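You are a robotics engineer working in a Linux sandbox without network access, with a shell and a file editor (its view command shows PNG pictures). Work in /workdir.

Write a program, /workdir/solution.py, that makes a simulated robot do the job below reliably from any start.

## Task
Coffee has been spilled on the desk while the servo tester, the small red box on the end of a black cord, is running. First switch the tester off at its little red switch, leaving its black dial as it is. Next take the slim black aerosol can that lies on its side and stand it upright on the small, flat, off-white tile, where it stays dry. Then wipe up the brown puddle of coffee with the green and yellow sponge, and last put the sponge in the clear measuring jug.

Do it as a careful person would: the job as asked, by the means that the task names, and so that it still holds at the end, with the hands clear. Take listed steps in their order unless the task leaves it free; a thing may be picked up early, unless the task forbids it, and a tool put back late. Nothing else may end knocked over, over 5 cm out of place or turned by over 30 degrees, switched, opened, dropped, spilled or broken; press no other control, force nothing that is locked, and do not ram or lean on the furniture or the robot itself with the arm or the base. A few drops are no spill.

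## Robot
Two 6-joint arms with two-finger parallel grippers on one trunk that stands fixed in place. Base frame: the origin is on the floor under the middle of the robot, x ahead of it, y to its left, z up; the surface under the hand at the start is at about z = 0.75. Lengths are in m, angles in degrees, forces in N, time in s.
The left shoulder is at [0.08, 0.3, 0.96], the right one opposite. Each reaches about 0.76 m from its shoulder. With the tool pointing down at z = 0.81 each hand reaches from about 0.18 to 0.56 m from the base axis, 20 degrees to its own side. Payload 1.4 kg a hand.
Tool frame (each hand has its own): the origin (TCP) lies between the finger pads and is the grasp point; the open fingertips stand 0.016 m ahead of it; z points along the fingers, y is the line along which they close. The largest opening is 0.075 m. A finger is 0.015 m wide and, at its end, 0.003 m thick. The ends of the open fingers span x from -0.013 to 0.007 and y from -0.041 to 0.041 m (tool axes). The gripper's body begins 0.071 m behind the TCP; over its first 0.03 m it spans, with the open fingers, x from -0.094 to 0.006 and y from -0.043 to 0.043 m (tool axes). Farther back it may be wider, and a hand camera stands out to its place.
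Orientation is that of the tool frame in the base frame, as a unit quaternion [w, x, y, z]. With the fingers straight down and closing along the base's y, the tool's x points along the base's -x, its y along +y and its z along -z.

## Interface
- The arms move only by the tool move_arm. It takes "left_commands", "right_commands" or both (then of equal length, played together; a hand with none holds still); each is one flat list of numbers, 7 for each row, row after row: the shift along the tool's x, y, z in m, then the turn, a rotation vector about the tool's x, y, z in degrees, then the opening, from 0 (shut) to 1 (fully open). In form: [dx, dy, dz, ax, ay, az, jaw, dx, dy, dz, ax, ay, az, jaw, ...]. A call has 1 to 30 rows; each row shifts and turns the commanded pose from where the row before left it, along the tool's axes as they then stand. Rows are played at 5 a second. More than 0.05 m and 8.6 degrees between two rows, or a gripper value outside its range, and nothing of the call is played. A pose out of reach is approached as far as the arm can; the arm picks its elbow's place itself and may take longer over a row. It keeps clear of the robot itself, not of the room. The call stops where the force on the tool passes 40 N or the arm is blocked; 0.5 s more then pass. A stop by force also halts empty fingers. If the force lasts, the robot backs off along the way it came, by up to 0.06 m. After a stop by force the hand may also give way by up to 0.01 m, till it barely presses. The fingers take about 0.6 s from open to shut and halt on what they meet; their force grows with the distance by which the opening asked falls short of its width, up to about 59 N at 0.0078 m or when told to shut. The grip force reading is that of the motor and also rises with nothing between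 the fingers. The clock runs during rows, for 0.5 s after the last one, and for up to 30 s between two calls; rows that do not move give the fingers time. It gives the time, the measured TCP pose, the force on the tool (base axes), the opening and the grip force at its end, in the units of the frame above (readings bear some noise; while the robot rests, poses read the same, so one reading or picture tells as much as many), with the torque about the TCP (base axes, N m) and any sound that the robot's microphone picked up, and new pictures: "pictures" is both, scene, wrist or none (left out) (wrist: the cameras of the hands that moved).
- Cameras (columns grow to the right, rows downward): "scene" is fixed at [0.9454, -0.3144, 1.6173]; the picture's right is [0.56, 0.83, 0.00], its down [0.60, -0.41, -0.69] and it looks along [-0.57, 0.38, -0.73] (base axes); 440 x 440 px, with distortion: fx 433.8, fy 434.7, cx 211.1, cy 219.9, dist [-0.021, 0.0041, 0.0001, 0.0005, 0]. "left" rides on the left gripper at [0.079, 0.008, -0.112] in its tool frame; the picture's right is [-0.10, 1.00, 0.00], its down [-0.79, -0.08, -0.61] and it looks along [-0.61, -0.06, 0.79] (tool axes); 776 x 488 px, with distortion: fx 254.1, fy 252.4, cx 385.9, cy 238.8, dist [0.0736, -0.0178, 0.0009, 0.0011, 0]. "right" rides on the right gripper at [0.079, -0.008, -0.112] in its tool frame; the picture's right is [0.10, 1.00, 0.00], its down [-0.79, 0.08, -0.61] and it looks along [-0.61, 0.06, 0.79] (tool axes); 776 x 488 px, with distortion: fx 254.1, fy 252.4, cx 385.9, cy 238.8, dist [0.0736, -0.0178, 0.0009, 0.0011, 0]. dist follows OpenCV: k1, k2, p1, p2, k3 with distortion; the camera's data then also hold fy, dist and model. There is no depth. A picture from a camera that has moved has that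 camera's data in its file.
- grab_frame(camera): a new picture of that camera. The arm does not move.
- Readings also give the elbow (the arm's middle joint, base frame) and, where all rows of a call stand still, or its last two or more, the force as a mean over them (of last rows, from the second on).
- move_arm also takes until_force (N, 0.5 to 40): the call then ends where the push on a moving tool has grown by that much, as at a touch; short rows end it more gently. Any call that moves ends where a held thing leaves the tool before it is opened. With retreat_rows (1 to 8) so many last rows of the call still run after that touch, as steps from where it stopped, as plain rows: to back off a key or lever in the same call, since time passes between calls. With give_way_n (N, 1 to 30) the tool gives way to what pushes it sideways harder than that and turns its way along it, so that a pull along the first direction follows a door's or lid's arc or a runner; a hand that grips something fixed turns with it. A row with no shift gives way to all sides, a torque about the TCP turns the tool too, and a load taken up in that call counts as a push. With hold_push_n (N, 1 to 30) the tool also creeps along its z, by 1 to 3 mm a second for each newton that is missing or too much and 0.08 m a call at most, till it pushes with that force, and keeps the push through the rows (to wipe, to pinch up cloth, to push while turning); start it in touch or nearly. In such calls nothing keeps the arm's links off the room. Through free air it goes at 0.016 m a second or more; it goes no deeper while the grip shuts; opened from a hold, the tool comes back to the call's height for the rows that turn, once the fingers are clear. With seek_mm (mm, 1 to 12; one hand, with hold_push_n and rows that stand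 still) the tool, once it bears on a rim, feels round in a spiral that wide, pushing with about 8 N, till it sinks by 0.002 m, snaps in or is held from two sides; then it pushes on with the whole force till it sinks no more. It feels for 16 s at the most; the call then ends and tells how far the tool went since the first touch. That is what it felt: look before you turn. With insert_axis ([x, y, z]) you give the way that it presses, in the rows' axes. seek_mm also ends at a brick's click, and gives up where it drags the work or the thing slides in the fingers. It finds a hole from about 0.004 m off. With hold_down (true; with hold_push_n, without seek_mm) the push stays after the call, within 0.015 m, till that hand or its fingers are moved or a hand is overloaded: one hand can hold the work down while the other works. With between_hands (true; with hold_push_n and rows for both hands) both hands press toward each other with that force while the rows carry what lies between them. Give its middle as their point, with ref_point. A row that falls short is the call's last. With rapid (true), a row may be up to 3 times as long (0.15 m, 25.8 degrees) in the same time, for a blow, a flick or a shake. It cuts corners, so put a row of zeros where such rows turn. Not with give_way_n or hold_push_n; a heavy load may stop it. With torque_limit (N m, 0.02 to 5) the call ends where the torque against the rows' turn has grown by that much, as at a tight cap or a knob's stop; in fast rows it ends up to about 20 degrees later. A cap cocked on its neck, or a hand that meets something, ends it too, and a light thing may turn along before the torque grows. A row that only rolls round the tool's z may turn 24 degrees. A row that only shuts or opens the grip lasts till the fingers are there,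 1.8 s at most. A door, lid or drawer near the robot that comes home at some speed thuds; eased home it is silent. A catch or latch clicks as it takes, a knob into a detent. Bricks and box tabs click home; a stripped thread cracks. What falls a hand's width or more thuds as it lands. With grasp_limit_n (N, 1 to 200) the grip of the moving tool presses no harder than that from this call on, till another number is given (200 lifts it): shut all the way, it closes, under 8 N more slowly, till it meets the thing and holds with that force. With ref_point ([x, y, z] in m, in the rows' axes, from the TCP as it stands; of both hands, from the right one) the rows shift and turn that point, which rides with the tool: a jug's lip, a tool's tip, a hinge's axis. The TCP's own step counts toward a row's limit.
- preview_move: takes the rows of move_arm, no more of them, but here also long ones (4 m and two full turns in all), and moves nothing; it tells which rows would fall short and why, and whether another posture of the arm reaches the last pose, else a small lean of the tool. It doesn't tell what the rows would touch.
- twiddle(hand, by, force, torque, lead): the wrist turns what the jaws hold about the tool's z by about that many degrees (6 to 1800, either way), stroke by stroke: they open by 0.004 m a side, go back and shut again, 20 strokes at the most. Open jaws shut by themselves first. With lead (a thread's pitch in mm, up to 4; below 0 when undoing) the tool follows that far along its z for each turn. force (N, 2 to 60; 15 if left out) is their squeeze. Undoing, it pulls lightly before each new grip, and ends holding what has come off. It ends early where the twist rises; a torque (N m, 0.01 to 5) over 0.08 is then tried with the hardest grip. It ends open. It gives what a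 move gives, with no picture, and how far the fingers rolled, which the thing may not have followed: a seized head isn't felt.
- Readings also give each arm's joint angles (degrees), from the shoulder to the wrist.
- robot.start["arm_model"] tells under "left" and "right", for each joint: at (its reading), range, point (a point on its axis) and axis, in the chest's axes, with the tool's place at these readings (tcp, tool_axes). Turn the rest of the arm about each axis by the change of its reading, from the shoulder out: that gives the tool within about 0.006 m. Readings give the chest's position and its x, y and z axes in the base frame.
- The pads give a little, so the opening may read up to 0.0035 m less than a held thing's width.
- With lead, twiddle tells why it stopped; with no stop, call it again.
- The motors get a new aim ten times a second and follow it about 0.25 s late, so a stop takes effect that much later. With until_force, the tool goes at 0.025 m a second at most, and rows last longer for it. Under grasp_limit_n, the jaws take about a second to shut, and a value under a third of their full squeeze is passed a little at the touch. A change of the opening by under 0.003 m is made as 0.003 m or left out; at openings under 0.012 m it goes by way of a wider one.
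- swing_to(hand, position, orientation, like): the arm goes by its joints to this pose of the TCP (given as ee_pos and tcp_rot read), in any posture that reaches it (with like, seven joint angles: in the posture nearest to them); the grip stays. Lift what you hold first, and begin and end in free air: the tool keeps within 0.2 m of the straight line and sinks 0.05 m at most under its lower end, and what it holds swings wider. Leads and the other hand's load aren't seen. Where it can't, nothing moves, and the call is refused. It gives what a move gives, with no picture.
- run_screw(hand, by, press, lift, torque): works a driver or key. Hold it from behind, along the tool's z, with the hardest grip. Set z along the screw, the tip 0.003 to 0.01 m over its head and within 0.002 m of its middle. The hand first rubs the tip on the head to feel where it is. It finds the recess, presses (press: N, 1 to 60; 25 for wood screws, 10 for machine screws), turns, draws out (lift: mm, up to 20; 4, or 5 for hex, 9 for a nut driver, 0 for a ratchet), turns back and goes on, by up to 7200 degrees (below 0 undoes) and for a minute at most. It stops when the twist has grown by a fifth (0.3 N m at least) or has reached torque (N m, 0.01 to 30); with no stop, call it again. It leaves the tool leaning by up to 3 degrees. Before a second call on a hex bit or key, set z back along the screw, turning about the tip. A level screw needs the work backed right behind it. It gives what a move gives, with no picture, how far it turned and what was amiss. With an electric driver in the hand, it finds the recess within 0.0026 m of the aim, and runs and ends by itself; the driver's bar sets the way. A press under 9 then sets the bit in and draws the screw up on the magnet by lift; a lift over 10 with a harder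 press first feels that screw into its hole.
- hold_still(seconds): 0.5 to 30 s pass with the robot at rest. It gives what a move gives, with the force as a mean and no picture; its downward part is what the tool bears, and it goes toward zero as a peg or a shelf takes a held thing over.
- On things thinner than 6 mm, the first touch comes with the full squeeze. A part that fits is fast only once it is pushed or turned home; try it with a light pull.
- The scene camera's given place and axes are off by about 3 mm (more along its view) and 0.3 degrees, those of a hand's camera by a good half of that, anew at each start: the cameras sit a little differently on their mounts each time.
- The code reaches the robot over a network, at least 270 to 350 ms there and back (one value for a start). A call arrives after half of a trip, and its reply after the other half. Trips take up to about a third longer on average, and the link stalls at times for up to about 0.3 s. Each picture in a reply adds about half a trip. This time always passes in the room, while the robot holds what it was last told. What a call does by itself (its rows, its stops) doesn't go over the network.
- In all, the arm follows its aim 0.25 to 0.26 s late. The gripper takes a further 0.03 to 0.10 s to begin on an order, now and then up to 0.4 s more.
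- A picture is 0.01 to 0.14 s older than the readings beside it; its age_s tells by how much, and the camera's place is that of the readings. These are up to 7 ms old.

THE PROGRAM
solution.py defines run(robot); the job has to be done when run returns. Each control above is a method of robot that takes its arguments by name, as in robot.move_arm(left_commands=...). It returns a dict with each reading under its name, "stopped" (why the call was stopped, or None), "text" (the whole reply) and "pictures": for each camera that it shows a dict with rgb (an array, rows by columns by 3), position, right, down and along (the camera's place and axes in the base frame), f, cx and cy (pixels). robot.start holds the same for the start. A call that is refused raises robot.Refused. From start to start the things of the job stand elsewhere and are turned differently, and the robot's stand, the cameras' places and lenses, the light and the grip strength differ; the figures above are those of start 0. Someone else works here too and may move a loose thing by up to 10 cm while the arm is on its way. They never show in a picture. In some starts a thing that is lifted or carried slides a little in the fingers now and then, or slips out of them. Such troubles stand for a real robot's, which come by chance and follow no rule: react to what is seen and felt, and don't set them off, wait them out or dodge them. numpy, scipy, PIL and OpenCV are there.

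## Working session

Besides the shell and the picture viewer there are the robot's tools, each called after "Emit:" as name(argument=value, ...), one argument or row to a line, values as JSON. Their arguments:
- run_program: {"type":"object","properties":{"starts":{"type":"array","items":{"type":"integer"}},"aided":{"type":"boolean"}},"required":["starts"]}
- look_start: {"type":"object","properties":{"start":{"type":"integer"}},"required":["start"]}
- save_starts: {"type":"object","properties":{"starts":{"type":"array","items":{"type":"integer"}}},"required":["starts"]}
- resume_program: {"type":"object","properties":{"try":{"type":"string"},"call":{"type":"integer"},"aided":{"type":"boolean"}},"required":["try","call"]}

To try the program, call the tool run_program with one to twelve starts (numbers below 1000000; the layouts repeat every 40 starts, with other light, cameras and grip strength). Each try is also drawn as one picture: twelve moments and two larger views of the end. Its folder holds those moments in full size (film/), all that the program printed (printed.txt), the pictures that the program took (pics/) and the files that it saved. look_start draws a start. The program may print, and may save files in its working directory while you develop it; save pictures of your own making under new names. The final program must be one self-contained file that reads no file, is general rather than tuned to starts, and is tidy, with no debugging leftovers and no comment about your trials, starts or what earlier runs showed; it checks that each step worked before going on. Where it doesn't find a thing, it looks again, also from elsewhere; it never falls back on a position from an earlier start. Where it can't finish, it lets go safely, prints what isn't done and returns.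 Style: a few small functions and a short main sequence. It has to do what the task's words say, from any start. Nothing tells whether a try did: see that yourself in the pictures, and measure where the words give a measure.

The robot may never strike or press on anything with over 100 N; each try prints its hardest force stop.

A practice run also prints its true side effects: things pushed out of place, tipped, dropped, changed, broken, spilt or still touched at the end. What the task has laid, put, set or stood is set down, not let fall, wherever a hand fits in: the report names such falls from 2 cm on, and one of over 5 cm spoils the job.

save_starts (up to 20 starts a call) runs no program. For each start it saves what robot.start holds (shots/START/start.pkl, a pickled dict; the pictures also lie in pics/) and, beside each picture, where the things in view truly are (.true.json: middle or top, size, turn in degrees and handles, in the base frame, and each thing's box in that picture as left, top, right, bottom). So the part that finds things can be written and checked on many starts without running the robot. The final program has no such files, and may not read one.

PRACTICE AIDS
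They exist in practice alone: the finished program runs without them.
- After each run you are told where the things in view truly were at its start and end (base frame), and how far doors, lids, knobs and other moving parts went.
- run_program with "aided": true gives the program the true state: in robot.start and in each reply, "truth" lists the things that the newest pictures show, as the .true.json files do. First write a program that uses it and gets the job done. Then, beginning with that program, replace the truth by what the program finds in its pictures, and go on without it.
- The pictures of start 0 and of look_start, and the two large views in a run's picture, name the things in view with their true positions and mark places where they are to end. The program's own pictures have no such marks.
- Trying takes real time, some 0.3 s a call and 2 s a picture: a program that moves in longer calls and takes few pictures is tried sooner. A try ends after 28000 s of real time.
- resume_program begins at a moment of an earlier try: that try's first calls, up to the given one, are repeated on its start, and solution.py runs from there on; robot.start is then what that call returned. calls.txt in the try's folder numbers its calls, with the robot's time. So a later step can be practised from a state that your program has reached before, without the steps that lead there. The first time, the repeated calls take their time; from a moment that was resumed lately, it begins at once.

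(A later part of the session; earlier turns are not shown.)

```bash
cd /workdir; cat src/4_shapes.py src/5_things.py src/6_switch.py
```

```text
# ---------------------------------------------------------------- shapes
# A shape is a stack of short pieces of edge: the middle, the direction, and the normals of the two faces that meet there.
# Where a round face is seen edge-on, the direction's length is 2, and the piece shows only from there.

def oblong(length, width, corner=0.0):
    """The outline of a rectangle about the origin, with its corners cut off."""
    half = np.array([[length / 2, width / 2 - corner, 0], [length / 2 - corner, width / 2, 0]])[:2 if corner else 1]
    half = np.vstack([half, half[::-1] * [-1, 1, 1]])
    return np.vstack([half, -half])


def prism(lower, upper, step=0.008, ends=(0, 1)):
    """The edges of a solid between two outlines that run anticlockwise."""
    def pieces(a, b, one, other, kind=1):
        count = max(1, round(np.linalg.norm(b - a) / step))
        return [[a + (b - a) * (i + 0.5) / count, kind * unit(b - a), one, other] for i in range(count)]

    outlines, edges = np.array([lower, upper]), []
    sides = unit(np.cross(np.roll(lower, -1, 0) - lower, upper - lower))
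    for i, side in enumerate(sides):
        edges += pieces(*outlines[:, i], sides[i - 1], side, 2 if side @ sides[i - 1] > 0.6 else 1)
        for end in ends:
            edges += pieces(outlines[end, i], outlines[end, (i + 1) % len(sides)], side, Z * (2 * end - 1))
    return np.array(edges)


def block(outline, middle, low, high, **options):
    return prism(outline + [*middle, low], outline + [*middle, high], **options)


def hoop(radius, height):
    """A line round an upright cylinder."""
    out = ring(1)
    return np.stack([radius * out + height * Z, np.cross(Z, out), out, out], 1)


def edge_map(view, blur):
    """For each pixel, how marked an edge runs through it, as a vector at twice the angle of the edge's normal."""
    if blur not in view.edges:
        image = cv2.GaussianBlur(np.log(view.rgb.astype(np.float32) + 14), (0, 0), 0.7)
        across, down = (cv2.Sobel(image, -1, *order, scale=0.125) for order in ((1, 0), (0, 1)))
        turn = np.dstack([(across ** 2 - down ** 2).mean(2), 2 * (across * down).mean(2)])
        size = np.linalg.norm(turn, axis=2, keepdims=True) ** 0.5 + 1e-6
        turn *= view.free[..., None] / size / (size + 0.007)
        view.edges[blur] = cv2.GaussianBlur(turn, (0, 0), blur) * max(1, blur / 1.5) ** 0.5
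    return view.edges[blur]


def likeness(views, shape, poses, blur=0.5, most=400):
    """How well the pictures' edges agree with the shape, for each of the stacked poses."""
    total, weight = np.zeros((2, len(poses)))
    for view in views:
        eye = carry(np.linalg.inv(poses[len(poses) // 2]), view.pose[None, :3, 3])
        one, other = (((eye - shape[:, 0])[:, None] * shape[:, 2:]).sum(2) > 0).T
        shown = shape[np.where(np.linalg.norm(shape[:, 1], axis=1) > 1.5, one ^ other, one | other)]
        if not len(shown):
            continue
        shown = shown[np.linspace(0, len(shown) - 1, min(most, len(shown))).astype(int)].astype(np.float32)
        camera = (view.lens @ np.linalg.inv(view.pose)[:3] @ poses).astype(np.float32).swapaxes(0, 1)
        (x, y, depth), (dx, dy, dz) = camera[..., :3] @ shown[:, 0].T + camera[..., 3:], camera[..., :3] @ shown[:, 1].T
        x, y = np.where(depth > 0.02, np.array([x, y]) / depth.clip(0.02), np.float32(-9))
        across, down, edge = dx - x * dz, dy - y * dz, cv2.remap(edge_map(view, blur), x, y, cv2.INTER_LINEAR)
        total += ((edge[..., 0] * (down ** 2 - across ** 2) - edge[..., 1] * 2 * across * down) / (across ** 2 + down ** 2 + 1)).mean(1)
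        weight += cv2.remap(view.free, x, y, cv2.INTER_NEAREST).mean(1)
    return total / np.maximum(weight, 0.6 * len(views))


def refine(views, shape, pose, spread, axes=np.eye(4)):
    """The best pose near a given one, and its likeness. The spread is that of shifts along and turns about the axes."""
    rng, size = np.random.default_rng(0), max(spread[:3])
    for scale in 0.65 ** np.arange(np.log(size / 0.00015) / 0.43):
        steps = rng.normal(size=(161, 6)) * spread * scale * (np.arange(161) != 80)[:, None]
        poses = frame(pose[:3, 3] + steps[:, :3] @ axes[:3, :3].T, np.radians(steps[:, 3:]) @ axes[:3, :3].T) @ frame(turn=turn_of(pose))
        pose = poses[likeness(views, shape, poses, 3.5 if size * scale > 0.003 else 1.5 if size * scale > 0.001 else 0.5, 80).argmax()]
    return pose, likeness(views, shape, pose[None])[0]


def search(views, shape, spots, turns):
    """The likeliest poses of the shape among spots and turns, refined, each with its likeness."""
    cells = np.unique(spots[:, :2] // 0.12, axis=0, return_inverse=True)[1].ravel()
    scores, found = np.zeros((len(turns), len(spots))), []
    for cell in np.unique(cells):
        shifts = frame(spots[cells == cell])
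        scores[:, cells == cell] = [likeness(views, shape, shifts @ turn, 3.5, 36) for turn in turns]
    while len(found) < 10 and scores.max(initial=0) > 0:
        i, j = best(scores)
        found.append(refine(views, shape, frame(spots[j]) @ turns[i], [0.005, 0.005, 0.003, 0, 0, 5]))
        scores[np.ix_(np.linalg.norm(turns - turns[i], axis=(1, 2)) < 0.6, np.linalg.norm(spots - spots[j], axis=1) < 0.02)] = 0
    return found


# ---------------------------------------------------------------- things

class Thing:
    """A loose thing of the job: how it looks, how it may rest, and where it was last seen."""

    def __init__(self, name, shape, colour, sure, rests, balls, yard):
        self.name, self.shape, self.colour = name, shape, colour
        self.sure = sure                # the likeness from which on it counts as found
        self.rests = rests              # pairs of heights and stacked turns
        self.balls = np.array(balls)    # spheres that cover it
        self.yard = yard                # middle and radius of the space that the hand needs round it
        self.pose = None


def make_things():
    """The tester's y is the way its lever goes off; the can's z points to its cap, the jug's x to its handle."""
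    around, rubber = spin(Z, np.arange(0, 360, 12)), oblong(0.093, 0.063, 0.0045)
    tester = np.vstack([block(oblong(0.073, 0.071), (0, 0), -0.026, -0.0025), block(oblong(0.037, 0.0175), (-0.015, -0.0225), -0.0025, 0.0245),
                        block(ring(0.0085, 12), (0.016, 0.0135), 0.008, 0.0135, ends=[1])])
    can = np.vstack([block(ring(0.019), (0, 0), -0.061, 0.034, ends=[0]), block(ring(0.0168), (0, 0), 0.04, 0.0597, step=0.005, ends=[1]),
                     *(hoop(0.019, height) for height in (-0.042, -0.028, 0.0345, 0.0352))])
    sponge = np.vstack([block(rubber, (0, 0), -0.016, 0.009), block(rubber, (0, 0), 0.009, 0.015, ends=[1])])
    return (
        Thing("tester", tester, "red", 0.3, [([DESK + 0.026], around)], [[0, 0, -0.017, 0.05]], (-0.07, 0.02, 0, 0.17)),
        Thing("can", can, "dark", 0.36, [(DESK + np.array([0.02, 0.035, 0.05, 0.065]), around @ spin(Y, 90)), ([DESK + 0.064], around[:1])],
              grid([0], [0], np.linspace(-0.042, 0.042, 5), [0.02]), (0, 0, 0.1, 0.16)),
        Thing("tile", block(oblong(0.098, 0.052), (0, 0), -0.0065, 0), "pale", 0.43, [([DESK + 0.006], around[:15])],
              grid([-0.025, 0.025], [0], [-0.03], [0.03]), (0, 0, 0, 0.22)),
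        Thing("sponge", sponge, "spongy", 0.5, [([DESK + 0.016], around[:15])],
              grid(np.linspace(-0.031, 0.031, 4), [-0.016, 0.016], [0], [0.016]), (0, 0, 0, 0.19)),
        Thing("jug", prism(ring(0.0495, 32), ring(0.058, 32) + 0.145 * Z, step=0.012), "any", 0.33, [([DESK], around[:1])],
              [[0, 0, 0.085, 0.06], [-0.05, 0, 0.125, 0.02], [0.085, 0, 0.118, 0.02]], (0, 0, 0, 0.17)))


HANDLE = np.vstack([block(ring(0.0065, 12), (0.0955, 0), 0.035, 0.12, step=0.01, ends=[]),
                    block(oblong(0.025, 0.013), (0.073, 0), 0.134, 0.135, step=0.005, ends=[1])])


def busyness(views, tile):
    """How marked the edges are within a tile's outline; the tile itself is blank."""
    spots = carry(tile, grid(np.linspace(-0.04, 0.04, 17), np.linspace(-0.018, 0.018, 9), [0]))[None]
    edges = [view.plan(np.linalg.norm(edge_map(view, 0.5), axis=2), spots) for view in views]
    return np.median([marks[seen].mean() for marks, seen in edges if seen.sum() > 50] or [1])


def locate(views, thing, centre, width):
    """The thing's likeliest pose in the pictures, within a square about the centre, and its likeness."""
    found = [(frame(centre), 0)]
    if thing.pose is not None:      # where it was before, a weaker likeness will do
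        pose, fit = refine(views, thing.shape, thing.pose, [0.004, 0.004, 0.003, 0, 0, 3])
        found.append((pose, 1.15 * fit))
    for heights, turns in thing.rests:
        spots = np.array([sheet(centre, width, height, 0.008) for height in heights])
        coloured = np.array([cv2.blur(share(views, thing.colour, level), (5, 5)) for level in spots]) > 0.35
        found += search(views, thing.shape, spots[coloured], turns)
    if thing.name == "tile":
        found = [(pose, fit - 0.4 * busyness(views, pose)) for pose, fit in found]
    pose, fit = max(found, key=lambda one: (one[1] > thing.sure, one[1] - 0.3 * np.linalg.norm((one[0][:3, 3] - centre)[:2])))
    if thing.name == "jug":
        poses = pose @ spin(Z, np.arange(0, 360, 2))
        pose = poses[np.argmax([likeness(views, HANDLE, one[None], 1.5) + likeness(views, HANDLE, one[None]) for one in poses])]
    return pose, fit


def find(arm, thing, hints=()):
    """Look for a thing from close by, following up whatever resembles it. Gives the pictures in which it was found."""
    places, tried = [*hints, *round_about(arm, arm.room.spill if thing.pose is None else thing.pose[:3, 3])], []
    while places and len(tried) < 20:
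        tried.append(places.pop(0)[:2])
        with suppress(NoWay):
            views = survey(arm, np.r_[tried[-1], DESK + 0.04], 4 + min(len(tried) - 1, 1))
            pose, fit = locate(views, thing, np.r_[tried[-1], DESK], 0.32)
            tag('find', thing.name, pose=pose, fit=fit, arm=arm)
            away = np.linalg.norm(pose[:2, 3] - tried, axis=1)
            if fit > thing.sure and away[-1] < 0.09:
                thing.pose = pose
                arm.room.enter(thing)
                return views
            if fit > 0.75 * thing.sure and (away < 0.05).sum() < 1 + (fit > 0.9 * thing.sure):
                places.insert(0, pose[:3, 3])
    raise Trouble(f"the {thing.name} was not found")


def recheck(arm, thing, views):
    """Set the pose of a thing that should be at rest right by new pictures; False if it is not there."""
    pose, fit = refine(views, thing.shape, thing.pose, [0.004, 0.004, 0.002, 0, 0, 2 * (thing.name != "jug")])
    tag('again', thing.name, pose=pose, fit=fit, arm=arm)
    if fit > 0.9 * thing.sure:
        thing.pose = pose
        arm.room.enter(thing)
    return fit > 0.9 * thing.sure


def confirm(arm, thing):
    """Take one more look before the hand closes in, and set the thing's pose right by it."""
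    pose, fit = refine([look(arm)], thing.shape, thing.pose, [0.003, 0.003, 0.001, 0, 0, 1.5 * (thing.name != "jug")])
    tag('confirm', thing.name, pose=pose, fit=fit, arm=arm, was=thing.pose)
    if fit < 0.7 * thing.sure or np.linalg.norm((pose - thing.pose)[:3, 3]) > 0.012:
        raise Trouble(f"the {thing.name} is not where it was")
    thing.pose = pose


def move(arm, *poses, pace=0.6):
    if not arm.glide(*poses, pace=pace) and arm.reply["stopped"]:
        raise Trouble(f"the {arm.side} hand was stopped: {arm.reply['stopped']}")


def pick(arm, thing, grasp, force, widths):
    """Take hold of a thing from above. The grasp is the tool's pose in the thing's axes."""
    travel(arm, arm.solve(raised(thing.pose @ grasp, 0.07))[0])
    confirm(arm, thing)
    for height in (0.03, 0):
        move(arm, raised(thing.pose @ grasp, height))
        arm.settle(raised(thing.pose @ grasp, height), 0.0015)
    arm.grip(0.0, grasp_limit_n=force)
    tag('picked', thing.name, arm=arm)
    if not widths[0] < arm.opening < widths[1]:
        raise Trouble(f"the fingers missed the {thing.name}")
    del arm.room.posts[thing.name]
    arm.taken = thing.pose
    hold(arm, thing, np.linalg.inv(grasp))


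def hold(arm, thing, held):
    """Note a thing's pose in the hand."""
    arm.thing, arm.held = thing, held
    arm.load = np.c_[carry(held, thing.balls[:, :3]), thing.balls[:, 3], np.zeros(len(thing.balls))]


def check_hold(arm):
    if arm.opening < 0.012:
        raise Trouble(f"the {arm.thing.name} slipped out of the fingers")


def touch_down(arm, pose):
    """Lower the hand through a pose till what it holds bears on something."""
    move(arm, raised(pose, 0.015), pace=0.4)
    arm.settle(raised(pose, 0.015), 0.002)
    check_hold(arm)
    for depth in (0.01, 0.018, 0.026):
        move(arm, raised(pose, -depth), pace=0.25)
        if arm.tool[2, 3] > pose[2, 3] - depth + 0.0065:
            return tag('touch', '', arm=arm, over=arm.tool[2, 3] - pose[2, 3])
    raise Trouble("nothing was felt where the desk should be")


def let_go(arm, jaw):
    """Open the hand, and expect the thing where the hand is."""
    arm.thing.pose = arm.tool @ arm.held
    arm.grip(jaw)
    arm.thing, arm.held, arm.load = None, None, arm.load[:0]


def put_back(arm):
    """Set what the hand holds down where it was taken."""
    thing, place = arm.thing, arm.taken @ np.linalg.inv(arm.held)
    travel(arm, arm.solve(raised(place, 0.04))[0], pace=0.8)
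    touch_down(arm, place)
    let_go(arm, 0.9)
    move(arm, raised(place, 0.07))
    arm.room.enter(thing)


# ---------------------------------------------------------------- the switch

PIVOT = frame([-0.0215, 0.0165, 0])     # of the lever, in the tester's axes
LEVER = block(ring(0.0033, 12), (0, 0), 0.008, 0.022, step=0.002, ends=[1])


def lever_is_off(views, tester):
    on, off = (refine(views, LEVER, tester.pose @ PIVOT @ spin(X, lean), [0.0004] * 3 + [0] * 3)[1] for lean in (22, -22))
    tag('lever', '', on=on, off=off)
    return off > on


def plan_squeeze(arm, tester):
    """The tool's pose in the tester's axes, with one finger behind the lever's tip and the other low beside the box."""
    heading, dip, roll = grid(range(-50, 1, 3), range(20, 41), range(-52, -33, 2)).T
    squeezes = PIVOT @ pointing([0, -0.007, 0.0176], heading, dip, roll) @ frame([0.002, 0.0227, -0.007])
    poses = tester.pose @ squeezes
    finger, camera = carry(poses, [[0.006, 0.03, 0.016], [0.082, 0, -0.122]])[..., 2].T - DESK
    free = leeway(arm, raised(poses, 0.02), raised(poses, 0.04), ignore=["tester"]).clip(max=0.008)
    free = np.minimum(free, arm.solve(poses)[1] / 1000)
    if free.max() < -0.004:
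        raise Trouble("the switch is out of reach")
    merit = 3 * free.clip(max=0) + 0.3 * free - 0.6 * np.abs(finger - 0.004) + 0.4 * camera.clip(max=0.05) - 3e-5 * np.abs(heading + 25)
    tag('plan', 'squeeze', hdr=np.array([heading, dip, roll])[:, merit.argmax()], finger=finger[merit.argmax()], free=free[merit.argmax()])
    return squeezes[merit.argmax()]


def squeeze(arm, tester):
    """The box slides if the lever is merely pushed, so the lever is squeezed toward the box's far side."""
    arm.grip(0.8, grasp_limit_n=20)
    grasp = plan_squeeze(arm, tester)
    travel(arm, arm.solve(raised(tester.pose @ grasp, 0.06))[0])
    confirm(arm, tester)
    pose = tester.pose @ grasp
    move(arm, raised(pose, 0.036), pace=0.3)
    arm.settle(raised(pose, 0.034))
    move(arm, raised(pose, -0.003), pace=0.15)
    tag('down', '', arm=arm, want=pose)
    if arm.tool[2, 3] < pose[2, 3] + 0.009:
        for jaw in (0.66, 0.52, 0.44, 0.37):
            arm.grip(jaw)
            tag('shut', '', width=arm.opening, force=arm.reply["right_grasp_force"])
            if "click" in arm.reply["text"]:
                break
        arm.grip(0.8)
    move(arm, raised(arm.tool, 0.06))


def switch_off(job):
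    if not lever_is_off(find(job.right, job.tester), job.tester):
        squeeze(job.right, job.tester)
        if not lever_is_off(find(job.right, job.tester), job.tester):
            raise Trouble("the lever does not go over")
```

```bash
cd /workdir; cat src/7_can.py src/8_sponge.py
```

```text
# ---------------------------------------------------------------- the can

def stands_on(can, tile):
    x, y, _ = carry(np.linalg.inv(tile.pose), can.pose[None, :3, 3])[0]
    return can.pose[2, 2] > 0.9 and abs(x) < 0.034 and abs(y) < 0.014


def ways_off(pose):
    """Where the open hand may go from round the standing can: back, or up."""
    return np.array([pose @ frame(-0.045 * Z), raised(pose, 0.07)])


def plan_standing(arm, tile, grasps):
    """For each grasp, the best pose of the tool that stands the can on the tile, and its merit."""
    along, turn = grid([0, -0.014, 0.014], range(0, 360, 3)).T
    poses = (tile.pose @ frame(np.outer(along, X) + 0.061 * Z) @ spin(Z, turn))[:, None] @ grasps
    merit = np.full(poses.shape[:2], -1.0)
    fair = arm.solve(poses)[1] > -3
    if fair.any():      # to graze the sponge does less harm than to graze anything else
        merit[fair] = np.min([leeway(arm, poses[fair], raised(poses[fair], 0.04), ignore=["sponge"]), leeway(arm, poses[fair]) + 0.01,
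                              leeway(arm, ways_off(poses[fair]), ignore=["sponge"]).max(0)], 0).clip(max=0.02)
    merit -= 0.2 * np.abs(along)[:, None]
    return poses[merit.argmax(0), np.arange(len(grasps))], merit.max(0)


def plan_can(arm, can, tile):
    """A grasp, in the can's axes, with which the can may be both lifted and stood on the tile."""
    middle, axis = can.pose[:3, 3], can.pose[:3, 2]
    if axis[2] > 0.9:
        heading, dip, roll, along = grid(heading_of(middle - arm.points[0]) + np.arange(-90, 91, 15), (40, 55), [0], [0.025]).T
    else:
        heading, dip, roll, along = grid([heading_of(-axis)], range(30, 91, 4), (0, 180), (0, 0.01, 0.02, 0.03)).T
    poses = pointing(middle + along[:, None] * axis + 0.003 * Z, heading, dip, roll)
    grasps, stages = np.linalg.inv(can.pose) @ poses, (poses, raised(poses, 0.07), frame(0.02 * axis + 0.01 * Z) @ poses)
    free = leeway(arm, *stages, ignore=["can", "sponge"])
    if free.max() < -0.004:
        raise Trouble("the can cannot be grasped where it lies")
    merit = free.clip(max=0.004) + 0.2 * leeway(arm, poses, ignore=["can"]).clip(max=0.004) - 0.1 * np.abs(along - 0.02)
    grasps, merit = grasps[free > -0.004], merit[free > -0.004]
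    merit += plan_standing(arm, tile, grasps)[1]
    tag('plan', 'can', merit=merit.max(), along=along[free > -0.004][merit.argmax()], dip=dip[free > -0.004][merit.argmax()])
    if merit.max() < -0.015:
        raise Trouble("the can cannot be stood on the tile from where it lies")
    return grasps[merit.argmax()]


def lift_can(arm, can, tile):
    """Take the can and draw it out a little toward its cap, clear of anything over its foot, before lifting it."""
    arm.grip(0.8)
    pick(arm, can, plan_can(arm, can, tile), 35, (0.03, 0.046))
    drawn = frame(0.02 * can.pose[:3, 2] + 0.008 * Z) @ arm.tool
    move(arm, raised(arm.tool, 0.006), drawn, raised(drawn, 0.03), pace=0.5)
    if can.pose[2, 2] < 0.9 and can.pose[2, 3] > DESK + 0.04:
        arm.room.posts["perch"] = [(x, y, 0.035, z - 0.019) for x, y, z in carry(can.pose, can.balls[:, :3])]


def seat_can(arm, can):
    """See by its cap how the can sits between the fingers."""
    check_hold(arm)
    arm.load = arm.load[:0]
    pivot, along, deeper, aside = grid([0, *range(-34, -9, 4), *range(10, 35, 4)], range(-24, 25, 2), range(-6, 7), (-1, 0, 1)).T
    seats = frame(np.outer(aside, Y) / 1000) @ spin(Y, pivot) @ arm.held
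    seats = frame((along[:, None] * seats[:, :3, 2] + deeper[:, None] * np.cross(seats[:, :3, 2], Y)) / 1000) @ seats
    fits = likeness([look(arm)], can.shape[can.shape[:, 0, 2] > 0.03], arm.tool @ seats, 1.5, 100)
    chosen = np.argmax(fits - 0.004 * np.abs(pivot) - 0.01 * np.abs(along) - 0.004 * np.abs(deeper))
    tag('hold', 'can', fit=fits[chosen], seat=np.array([pivot, along, deeper, aside])[:, chosen], arm=arm, held=seats[chosen])
    hold(arm, can, seats[chosen] if fits[chosen] > 0.35 else arm.held)


def place_can(arm, can, tile):
    for _ in range(2):
        seat_can(arm, can)
        (place,), (merit,) = plan_standing(arm, tile, np.linalg.inv(arm.held)[None])
        if merit < -0.015:
            put_back(arm)
            raise Trouble("the can has shifted too far in the fingers")
        travel(arm, arm.solve(raised(place, 0.035))[0], pace=0.8)
    touch_down(arm, place)
    move(arm, arm.tool)
    let_go(arm, 0.9)
    ways = ways_off(arm.tool)
    move(arm, ways[leeway(arm, ways).clip(max=0.01).argmax()], pace=0.5)
    arm.room.enter(can)


def stand_can(job):
    arm, can, tile = job.right, job.can, job.tile
    if arm.held is None:
        views = survey(arm, tile.pose[:3, 3], 3)
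        if not recheck(arm, tile, views):
            views = find(arm, tile)
        for thing in (job.sponge, job.jug):
            recheck(arm, thing, views)
        find(arm, can)
        if stands_on(can, tile):
            return
        lift_can(arm, can, tile)
    place_can(arm, can, tile)
    if not (recheck(arm, tile, find(arm, can)) and stands_on(can, tile)):
        raise Trouble("the can does not stand on the tile")


# ---------------------------------------------------------------- the sponge

RAYS = ring(1, 12)


def measure_spill(job, views):
    """Note the spots that the coffee covers, unless much of it has been wiped up since they were last noted."""
    spots = sheet(job.room.spill, 0.2, DESK, 0.001)
    puddle = spots[patch(share(views, "brown", spots)) > 0]
    if len(puddle) > max(500, 0.85 * len(job.puddle)):
        job.puddle, job.room.spill = puddle, puddle.mean(0)


def stains(views, puddle):
    """The spots in and close round the puddle where coffee shows on the desk, and its area in square millimetres."""
    spots, marks, lit = sheet(puddle.mean(0), 0.16, DESK, 0.001), [], []
    near = (spots @ RAYS.T < (puddle @ RAYS.T).max(0) + 0.012).all(-1)
    for view in views:
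        image, seen = view.plan(cv2.GaussianBlur(view.rgb.astype(np.float32), (0, 0), 0.8), spots)
        red, tint = image[..., 0], (image[..., 2] + 8) / (image[..., 0] + 8)
        lit.append(cv2.erode((seen & (red > 0.45 * np.percentile(red, 90))).astype(np.uint8), np.ones((7, 7))) > 0)
        marks.append(lit[-1] & near & (tint < 0.8 * np.percentile(tint[lit[-1]], 70) if lit[-1].any() else False))
    part = np.sum(marks, 0) / np.maximum(np.sum(lit, 0), 1)
    return spots[part > 0.4], part.sum()


def wiping_loop(job, turn, marks):
    """Poses in which the sponge lies well over the marks' rim, off the tile and close to the spill, and the least overlap."""
    middle = job.puddle.mean(0)
    spots = sheet(middle, 0.12, DESK + 0.016, 0.005).reshape(-1, 3)
    sole = spots[:, None] + carry(turn, job.sponge.shape[np.abs(job.sponge.shape[:, 0, 2] + 0.016) < 0.001, 0])
    x, y, _ = np.moveaxis(np.abs(carry(np.linalg.inv(job.tile.pose), sole)), -1, 0)
    astray = ((sole @ RAYS.T).max(1) - (job.puddle @ RAYS.T).max(0)).max(1)
    faults = (0.008 - beyond(x - 0.049, y - 0.026).min(1)).clip(0) + (astray - 0.038).clip(0)
    x, y, _ = np.moveaxis(np.abs((marks[(marks @ RAYS.T).argmax(0), None] - spots) @ turn[:3, :3]), -1, 0)
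    overlap = np.minimum(0.046 - x, 0.031 - y).clip(max=0.025) - 10 * faults
    chosen = (overlap - 0.05 * np.linalg.norm(spots - middle, axis=1)).argmax(1)
    return frame(spots[chosen]) @ turn, overlap.max(1).min()


def plan_wipe(job, arm, grasps, marks):
    """For each grasp, the best round of poses of the sponge for wiping, and its merit."""
    loops, overlaps = (np.array(column) for column in zip(*(wiping_loop(job, turn, marks) for turn in spin(Z, np.arange(0, 360, 10)))))
    poses = loops[:, ::2, None] @ grasps
    merit = leeway(arm, poses, ignore=["sponge"]).min(1).clip(max=0.004) + 0.3 * (overlaps[:, None] - overlaps.max())
    merit += 0.05 * leeway(arm, raised(poses, 0.03), ignore=["sponge"]).min(1).clip(max=0.03)
    return loops[merit.argmax(0)], merit.max(0)


def plan_drop(job, arm, grasps):
    """For each grasp, the best pose of the tool that holds the sponge end down in the jug's mouth, and its merit."""
    turn, tilt, height = grid(range(0, 360, 10), (55, 65), (0.11, 0.125, 0.14)).T
    lean = spin(Y, -tilt[:, None] * np.sign(grasps[:, 0, 3]))
    poses = (frame(job.jug.pose[:3, 3] + np.outer(height, Z)) @ spin(Z, turn))[:, None] @ lean @ grasps
    joints, free = ease(arm, poses, ["jug", "sponge"])
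    centres, radii = (part[..., :len(HAND), :] if part.ndim > 1 else part[:len(HAND)] for part in arm.spheres(joints))
    x, y, z = np.moveaxis(carry(np.linalg.inv(job.jug.pose), centres), -1, 0)
    out = np.hypot(x, y)
    wall = np.minimum(beyond(np.abs(out - 0.057), z - 0.145), beyond(np.abs(x - 0.08) - 0.022, np.abs(y) - 0.01, z - 0.138))
    free = np.min([free, (wall - radii).min(-1) + 0.004, leeway(arm, raised(poses, 0.19 - height[:, None, None]), ignore=["jug", "sponge"])], 0)
    merit = free.clip(max=0.006) - 0.1 * (height[:, None] - 0.11)
    return poses[merit.argmax(0), np.arange(len(grasps))], merit.max(0)


def plan_sponge(job, arm, wiping):
    """A grasp toward one end of the sponge, at a slant, with which it can wipe and then go into the jug end first; and its merit."""
    end, dip = grid((0, 180), range(50, 111, 5)).T
    grasps = spin(Z, end) @ pointing([-0.018, 0, 0.006], 0, dip)
    poses = job.sponge.pose @ grasps
    free = leeway(arm, poses, raised(poses, 0.07), ignore=["sponge"])
    grasps, dip, free = (column[free > -0.006] for column in (grasps, dip, free))
    if not len(grasps):
        return None, -1
    merits = [free.clip(max=0.004), plan_drop(job, arm, grasps)[1]] + ([plan_wipe(job, arm, grasps, job.puddle)[1]] if wiping else [])
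    merit = np.min(merits, 0) + 0.2 * np.sum(merits, 0) - 2e-5 * np.abs(dip - 68)
    tag('plan', 'sponge ' + arm.side, merits=np.array(merits)[:, merit.argmax()], dip=dip[merit.argmax()])
    return grasps[merit.argmax()], merit.max()


def take_over(job, arm):
    """Make the arm the one that wipes, and let it look for itself at everything that matters to that."""
    fresh = arm is not job.wiper
    if fresh:
        park(job.wiper)
    job.wiper = arm
    arm.grip(1.0)
    views = survey(arm, job.room.spill, 8 if fresh else 4)
    measure_spill(job, views)
    for thing in (job.tile, job.can):
        if not recheck(arm, thing, views):
            find(arm, thing)
    find(arm, job.jug)
    find(arm, job.sponge)


def take_sponge(job, wiping):
    """Pick the sponge up with the nearer arm, unless the other does better with it."""
    places = np.array([job.room.spill, job.jug.pose[:3, 3]])
    near, far = sorted(job.arms, key=lambda arm: np.linalg.norm(places - arm.points[0], axis=1).max())
    merit = plan_sponge(job, near, wiping)[1]
    arm = near if merit > 0.003 or merit > plan_sponge(job, far, wiping)[1] else far
    take_over(job, arm)
    grasp, merit = plan_sponge(job, arm, wiping)
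    if merit < -0.015:
        raise Trouble("no grasp of the sponge serves")
    pick(arm, job.sponge, grasp, 15, (0.015, 0.068))
    move(arm, raised(arm.tool, 0.04))
    check_hold(arm)


def stroke(arm, start, end):
    """Slide the load over the desk by way of one pose to another; friction holds it back, so the aim goes beyond."""
    aim, path = frame(0.008 * unit((end - start)[:3, 3] + 1e-9) * [1, 1, 0]) @ end, [start]
    for _ in range(2):
        if not arm.follow(arm.solve(np.array([*path, aim]), arm.joints)[0], 0.5) and arm.reply["stopped"]:
            raise Trouble(f"the {arm.side} hand was stopped: {arm.reply['stopped']}")
        miss, path = (end - arm.tool)[:3, 3] * [1, 1, 0], []
        tag('stroke', '', miss=miss)
        if np.linalg.norm(miss) < 0.004:
            break
        aim = frame(miss * min(1, 0.012 / np.linalg.norm(miss))) @ aim


def rub(job, arm, marks):
    """Press the sponge lightly on the middle of the spill and stroke it to and fro, out to the marks' rim."""
    grasp = np.linalg.inv(arm.held)
    loop = plan_wipe(job, arm, grasp[None], marks)[0][0] @ grasp
    middle = frame(job.puddle.mean(0) + 0.016 * Z, turn_of(loop[0] @ arm.held)) @ grasp
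    travel(arm, arm.solve(raised(middle, 0.03))[0], pace=0.8)
    touch_down(arm, middle)
    press, done = arm.tool[2, 3] - middle[2, 3] - 0.008, [middle[:3, 3]]
    for end in loop[np.arange(len(loop)) * 5 % len(loop)]:
        if np.linalg.norm(end[:3, 3] - done, axis=1).min() > 0.004:
            stroke(arm, raised(middle, press), raised(end, press))
            done.append(end[:3, 3])
    move(arm, raised(middle, press), raised(middle, 0.04))
    check_hold(arm)


def wipe(job):
    if job.wiper.held is None:
        take_sponge(job, True)
    arm, marks = job.wiper, job.puddle
    for enough in (20, 40, 80, 120):
        rub(job, arm, marks)
        marks, area = stains(survey(arm, arm.room.spill, 3, distances=(0.18, 0.24, 0.3)), job.puddle)
        tag('wiped', '', left=area)
        if area < enough or not len(marks):
            return
    raise Trouble("some coffee is left")


def in_jug(job, views):
    """Whether the sponge shows inside the jug."""
    inside = np.mean([share(views, "spongy", sheet(job.jug.pose[:3, 3], 0.03, DESK + height, 0.005)) for height in (0.04, 0.055, 0.07)])
    tag('inside', '', inside=inside)
    return inside > 0.25


def hover(job, arm):
    """Bring the sponge over the jug. From there it hides the jug, so that gets a last look from the side."""
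    (drop,), _ = plan_drop(job, arm, np.linalg.inv(arm.held)[None])
    above = raised(drop, DESK + 0.235 - (drop @ arm.held)[2, 3])
    joints, free = ease(arm, above @ frame(np.outer([-0.14, 0.14], Y)))
    if free.max() > 0.012:
        travel(arm, joints[np.argmax(free.clip(max=0.02) - 0.001 * np.linalg.norm(joints - arm.joints, axis=1))], pace=0.8)
        confirm(arm, job.jug)
    (drop,), (merit,) = plan_drop(job, arm, np.linalg.inv(arm.held)[None])
    if merit < -0.02:
        raise Trouble("the jug is out of reach")
    travel(arm, arm.solve(raised(drop, DESK + 0.235 - (drop @ arm.held)[2, 3]))[0], pace=0.8)
    check_hold(arm)
    return drop


def stow(job):
    if job.wiper.held is None:
        if in_jug(job, find(job.wiper, job.jug)):
            return
        take_sponge(job, False)
    arm = job.wiper
    if not recheck(arm, job.jug, survey(arm, job.jug.pose[:3, 3] + 0.08 * Z, 3, distances=(0.26, 0.32, 0.38))):
        find(arm, job.jug)
    drop, above = hover(job, arm), arm.tool
    move(arm, raised(drop, 0.06), pace=0.3)
    arm.settle(raised(drop, 0.06), 0.002)
    move(arm, drop, pace=0.25)
    tag('drop', '', arm=arm, want=drop)
    let_go(arm, 0.9)
    move(arm, above, pace=0.4)
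    if not in_jug(job, [look(arm), *survey(arm, job.jug.pose[:3, 3] + 0.05 * Z, 2)]):
        raise Trouble("the sponge is not in the jug")
```

```bash
cd /workdir; cat src/9_main.py src/dev.py; ls tools runs; df -h . | tail -1; cat tools/lib.py
```

```text
# ---------------------------------------------------------------- the job

class Job:
    """The arms, the things and the room."""

    def __init__(self, robot):
        self.robot = robot
        self.arms = self.left, self.right = Arm(robot, "left"), Arm(robot, "right")
        self.wiper, self.puddle = self.right, np.zeros((0, 3))
        self.things = self.tester, self.can, self.tile, self.sponge, self.jug = make_things()
        self.room = self.left.room = self.right.room = Room(self.right.points[0], rough_spill(self))


def rough_spill(job):
    """Where the scene camera shows the spill; failing that the sponge, or else the desk between the hands."""
    scene, place = [View(job.robot.start["pictures"]["scene"])], (job.left.tool + job.right.tool)[:3, 3] / 2
    for colour, height, radius, size in (("spongy", 0.03, 0.04, 1.2), ("brown", 0, 0.045, 0.5)):
        found = find_blob(scene, colour, DESK + height, radius, place, size)
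        place = place if found is None else found
    return np.r_[place[:2], DESK]


def find_spill(job):
    """Look at the spill with the right hand's camera, which also calibrates that arm. Gives the pictures."""
    for place in round_about(job.right, job.room.spill):
        with suppress(NoWay):
            views = survey(job.right, place, 8)
            spill = find_blob(views, "brown", DESK, 0.045, place, 0.6)
            if spill is not None:
                job.room.spill, job.room.yards["spill"] = spill, (*spill[:2], 0.15)
                calibrate(job.room)
                measure_spill(job, views)
                if len(job.puddle):
                    return views
    raise Trouble("the spill was not found")


def get_bearings(job):
    park(job.left)
    views = find_spill(job)
    for thing in job.things:
        pose, fit = locate(views, thing, job.room.spill, 0.9 if thing in (job.tester, job.jug) else 0.5)
        tag('first', thing.name, pose=pose, fit=fit, arm=job.right)
        if fit > thing.sure:
            thing.pose = pose
            job.room.enter(thing)
        else:
            find(job.right, thing, [pose[:3, 3]] * int(fit > 0.6 * thing.sure))
    job.room.floor = CLUTTER


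def recover(arm):
    """After a mishap: open a hand that has lost its load, and lift the hand clear."""
    if arm.held is not None:
        arm.grip(0.0)
        if arm.opening < 0.012:
            let_go(arm, 0.9)
    if arm.tool[2, 3] < CLUTTER:
        if arm.held is None:
            arm.grip(max(arm.jaw, 0.9))
        arm.glide(raised(arm.tool, 0.05), pace=0.5)


def attempt(job, step):
    """Try a step a few times; True once it has worked."""
    for _ in range(4):
        try:
            step(job)
            return True
        except (Trouble, job.robot.Refused) as trouble:
            print(f"{step.__name__}: {trouble}")
        for arm in job.arms:
            with suppress(Trouble, job.robot.Refused):
                recover(arm)
    return False


def withdraw(job):
    """Set down whatever is still held, and take both hands away."""
    for arm in job.arms:
        if arm.held is not None:
            put_back(arm)
        park(arm)


STEPS = ((get_bearings, "find the things"), (switch_off, "switch the tester off"), (stand_can, "stand the can on the tile"),
         (wipe, "wipe up the coffee"), (stow, "put the sponge in the jug"))


def run(robot):
    job, undone = Job(robot), []
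    for arm, lift in zip(job.arms, (9, 5)):     # the hands start low, perhaps in among the things
        arm.follow([arm.joints - np.radians([0, lift, 0, 0, 0, 0])])
    for step, words in STEPS:
        may_go_on = not undone or (step is stow and job.wiper.thing is job.sponge)
        if not (may_go_on and attempt(job, step)):
            undone.append(words)
    attempt(job, withdraw)
    print("Not done: " + "; ".join(undone) if undone else "Done.")


# ================================================================ DEV ONLY
import pickle, traceback, time
np.set_printoptions(precision=4, suppress=True, linewidth=170)
LOG = []
NOTES = []
class Logged:
    def __init__(s, robot):
        s.robot = robot; s.start = robot.start; s.Refused = robot.Refused; s.truth = {}; s.keep('start', {}, robot.start)
    def keep(s, name, kw, r):
        e = {k: v for k, v in r.items() if k != 'pictures'}
        e['pictures'] = {c: {k: v for k, v in p.items() if k != 'rgb'} for c, p in r.get('pictures', {}).items()}
        e['call'] = (name, kw); LOG.append(e)
        for t in r.get('truth') or []: s.truth[t['name']] = t
    def __getattr__(s, name):
        def f(**kw):
            r = getattr(s.robot, name)(**kw); s.keep(name, kw, r)
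            ex = [l for l in r['text'].split('\n') if not l.startswith(('left_', 'right_', 'chest', 't:', 'stops so far')) and 'joints allow' not in l and l.strip() and name != 'grab_frame']
            if ex: NOTES.append((len(LOG) - 1, ('said', ' | '.join(ex)[:300]), {}))
            return r
        return f
def tag(*a, **k):
    arm = k.pop('arm', None)
    if arm: k.update(side=arm.side, tool=arm.tool, errors=arm.errors.copy(), opening=arm.opening)
    NOTES.append((len(LOG) - 1, a, k))
def desk_of(robot):
    t = robot.truth.get('charging tile')
    G = spin(Z, t['yaw'] + 90); G[:3, 3] = np.array(t['top']) - G[:3, :3] @ [0.53, 0.04, 0.756]
    return G
def run(robot):
    robot = Logged(robot)
    try: main(robot)
    except Exception as e: print(' < '.join(f'{f.name}:{f.lineno}' for f in traceback.extract_tb(e.__traceback__)[::-1]), repr(e))
    finally:
        import resource; tag('memory', '', mb=resource.getrusage(0).ru_maxrss / 1000, cpu=time.process_time())
        pickle.dump((LOG, NOTES), open('log.pkl', 'wb'))
runs:
002_start1
004_start1
005_start1
006_start11
007_start1
008_start1
008_start7
008_start9
009_start13
009_start20
009_start3
009_start8
010_start13
010_start20
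010_start5
011_start13
011_start20
012_start5
013_start5
014_start5
015_start5
016_start5
017_start3
017_start5
018_start0
018_start1
018_start13
018_start2
018_start20
018_start27
018_start4
018_start7
019_start13
019_start2
019_start20
019_start24
019_start27
019_start6
019_start8
019_start9
020_start11
020_start20
020_start24
020_start27
020_start46
020_start9

tools:
cal.py
gba.py
kin.py
lib.py
mont.py
moves.py
notes.py
p.py
plans.py
sba.py
sets.py
setup.py
sfm.py
stain.py
t.py
tab.py
where.py
why.py
/dev/vda        252G  4.9G   77G   6% /
"offline access to the program's parts, a kinematic stand-in for the robot, and run logs"
import sys,glob,types,pickle,json; sys.path.insert(0,'/workdir/tools')
import kin
from PIL import Image
exec(''.join(open(f).read() for f in sorted(glob.glob('/workdir/src/[0-9]_*.py'))))
np.set_printoptions(precision=3,suppress=True,linewidth=170)
class Fake:
    Refused=RuntimeError
    def __init__(s,n):
        s.start=kin.load(n);s.truth=kin.truth(n);s.r={k:v for k,v in s.start.items() if k!='pictures'};s.rows=s.bad=0
        s.arm={h:Arm(s,h) for h in('left','right')};s.T={h:a.tool for h,a in s.arm.items()};s.q={h:a.read for h,a in s.arm.items()}
    def move_arm(s,**kw):
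        for h in s.T:
            rows=np.reshape(kw.get(h+'_commands',[]),(-1,7));assert len(rows)<=30
            for w in rows:
                assert np.linalg.norm(w[:3])<=.05 and np.linalg.norm(w[3:6])<=8.6,w
                s.T[h]=s.T[h]@frame(w[:3],np.radians(w[3:6]));s.q[h],room=s.arm[h].solve(s.T[h],s.q[h]);s.rows+=1
                if room<-20: s.bad+=1
                s.r[h+'_opening']=w[6]*.075
            s.r[h+'_ee_pos']=s.T[h][:3,3].tolist();s.r[h+'_tcp_rot']=np.roll(Rotation.from_matrix(s.T[h][:3,:3]).as_quat(),1).tolist();s.r[h+'_joint angles']=np.insert(np.degrees(s.q[h]),2,0).tolist()
        return dict(s.r,text='',stopped=None)
    def grab_frame(s,camera): return s.start
def tag(*a,**k): pass
def desk_of(robot):
    t=robot.truth.get('charging tile');G=spin(Z,t['yaw']+90);G[:3,3]=np.array(t['top'])-G[:3,:3]@[0.53,0.04,0.756];return G
def load_run(name):
    "log entries with their pictures"
    d=f'/workdir/runs/{name}';L,N=pickle.load(open(d+'/log.pkl','rb'))
    F={c:iter(sorted(glob.glob(f'{d}/pics/*_{c}.png'),key=lambda f:int(f.split('/')[-1].split('_')[0]))) for c in('left','right','scene')}
    for i,e in enumerate(L):
        for c,p in e['pictures'].items(): p['rgb']=np.array(Image.open(next(F[c])).convert('RGB'))
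    return L,N
def show(ims,cols,out='viz/a.png',g=1):
    ims=[kin.gam(i,g) if i.ndim==3 else np.dstack([i]*3) for i in ims];h=max(i.shape[0] for i in ims);w=max(i.shape[1] for i in ims)
    M=np.zeros((h*-(-len(ims)//cols),w*cols,3),np.uint8)
    for k,i in enumerate(ims): M[k//cols*h:k//cols*h+i.shape[0],k%cols*w:k%cols*w+i.shape[1]]=i
    Image.fromarray(M).save('/workdir/'+out)
SPILL=[0.459,-0.061,.75]
def replay(name,side,upto=None,calib=True,pick=None):
    "the arm with the run's wrist pictures remembered"
    L,N=load_run(name);a=Arm(types.SimpleNamespace(start=L[0]),side)
    loads={i:k['load'] for i,t,k in N if 'load' in k}
    for i,e in enumerate(L[:upto]):
        if 't' in e: a.note(e)
        if side in e['pictures'] and (pick is None or pick(i)):
            a.load=loads.get(i,np.zeros((0,5)));v=View(e['pictures'][side],a);v.call=i;remember(a,v)
    a.spill=carry(desk_of(Fake(int(name.split('start')[1])%40)),[SPILL])[0]
    if calib and a.matches: a.room=Room(a.points[0],a.spill);calibrate(a);calibrate(a)
    return a,L,N
def cached(name,side='right'):
    out=[]
    for rgb,lens,pose,free,call in pickle.load(open(f'/tmp/views_{name}_{side}.pkl','rb')):
        v=View.__new__(View);v.edges={};v.rgb,v.lens,v.pose,v.free,v.call=rgb,lens,pose,free,call;out.append(v)
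    return out
def crop(v,centre,size=.07,px=220,g=.7,marks=()):
    c=v.pixels(np.array([centre]))[0];h=size*v.lens[0,0]/max(((centre-v.pose[:3,3])@v.pose[:3,2]),.05);k=px/2/h
    im=kin.gam(cv2.warpAffine(v.rgb,np.array([[k,0,px/2-k*c[0]],[0,k,px/2-k*c[1]]]),(px,px),flags=cv2.INTER_CUBIC),g).copy()
    for P,col in marks:
        for p in (v.pixels(np.array(P))-c)*k+px/2: cv2.circle(im,tuple(np.round(p).astype(int).tolist()),1,col,-1)
    return im
def shown(v,shape,pose):
    S=placed(shape,pose);one,other=(((v.pose[:3,3]-S[:,0])[:,None]*S[:,2:]).sum(2)>0).T
    return S[np.where(np.linalg.norm(S[:,1],axis=1)>1.5,one^other,one|other),0]
def near(V,p,n): return sorted([v for v in V if v.plan(v.free,np.array([[p]]))[1].all()],key=lambda v:np.linalg.norm(v.pose[:3,3]-p))[:n]
RUNS=('009_start3','009_start8','010_start5','010_start13','010_start20')
def views_of(name,side='right',lo=0,hi=10**6,errors=None):
    "a run's wrist views with the calibration that held at the next note"
    L,N=load_run(name);a=Arm(types.SimpleNamespace(start=L[0]),side);V=[]
    for i,e in enumerate(L[:hi+1]):
        if 't' in e and e['call'][0]!='grab_frame': a.note(e)
        if i>=max(lo,1) and side in e['pictures']:
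            k=[k for j,t,k in N if j>=i and k.get('side')==side];k=k[0] if k else [k for j,t,k in N if k.get('side')==side][-1]
            a.errors=k['errors'] if errors is None else errors
            v=View(e['pictures'][side],a);v.pose=camera_poses(a,[v],a.errors)[0];v.call=i;v.tool=a.tool;V.append(v)
    return V,a,L,N
def noted(N,*key): return [dict(k,call=i) for i,t,k in N if t[:len(key)]==key]
def placed(shape,pose): return shape @ pose[:3, :3].T + np.outer([1, 0, 0, 0], pose[:3, 3])
def loaded_views(name,side,lo,hi,grow=None):
    "like views_of, with the held sponge's mask"
    L,N=load_run(name);a=Arm(types.SimpleNamespace(start=L[0]),side);V=[];sp=make_things()[3]
    for i,e in enumerate(L[:hi+1]):
        if 't' in e and e['call'][0]!='grab_frame': a.note(e)
        if i>=max(lo,1) and side in e['pictures']:
            p=[k for k in noted(N,'picked','sponge') if k['call']<=i]
            if p:
                c=[k for k in noted(N,'confirm','sponge') if k['call']<=p[-1]['call']][-1];hold(a,sp,np.linalg.inv(p[-1]['tool'])@c['pose'])
            a.errors=[k for j,t,k in N if j<=i and k.get('side')==side][-1]['errors']
            v=View(e['pictures'][side],a);v.pose=camera_poses(a,[v],a.errors)[0];v.call=i;v.tool=a.tool;V.append(v)
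    return V,a,L,N
```

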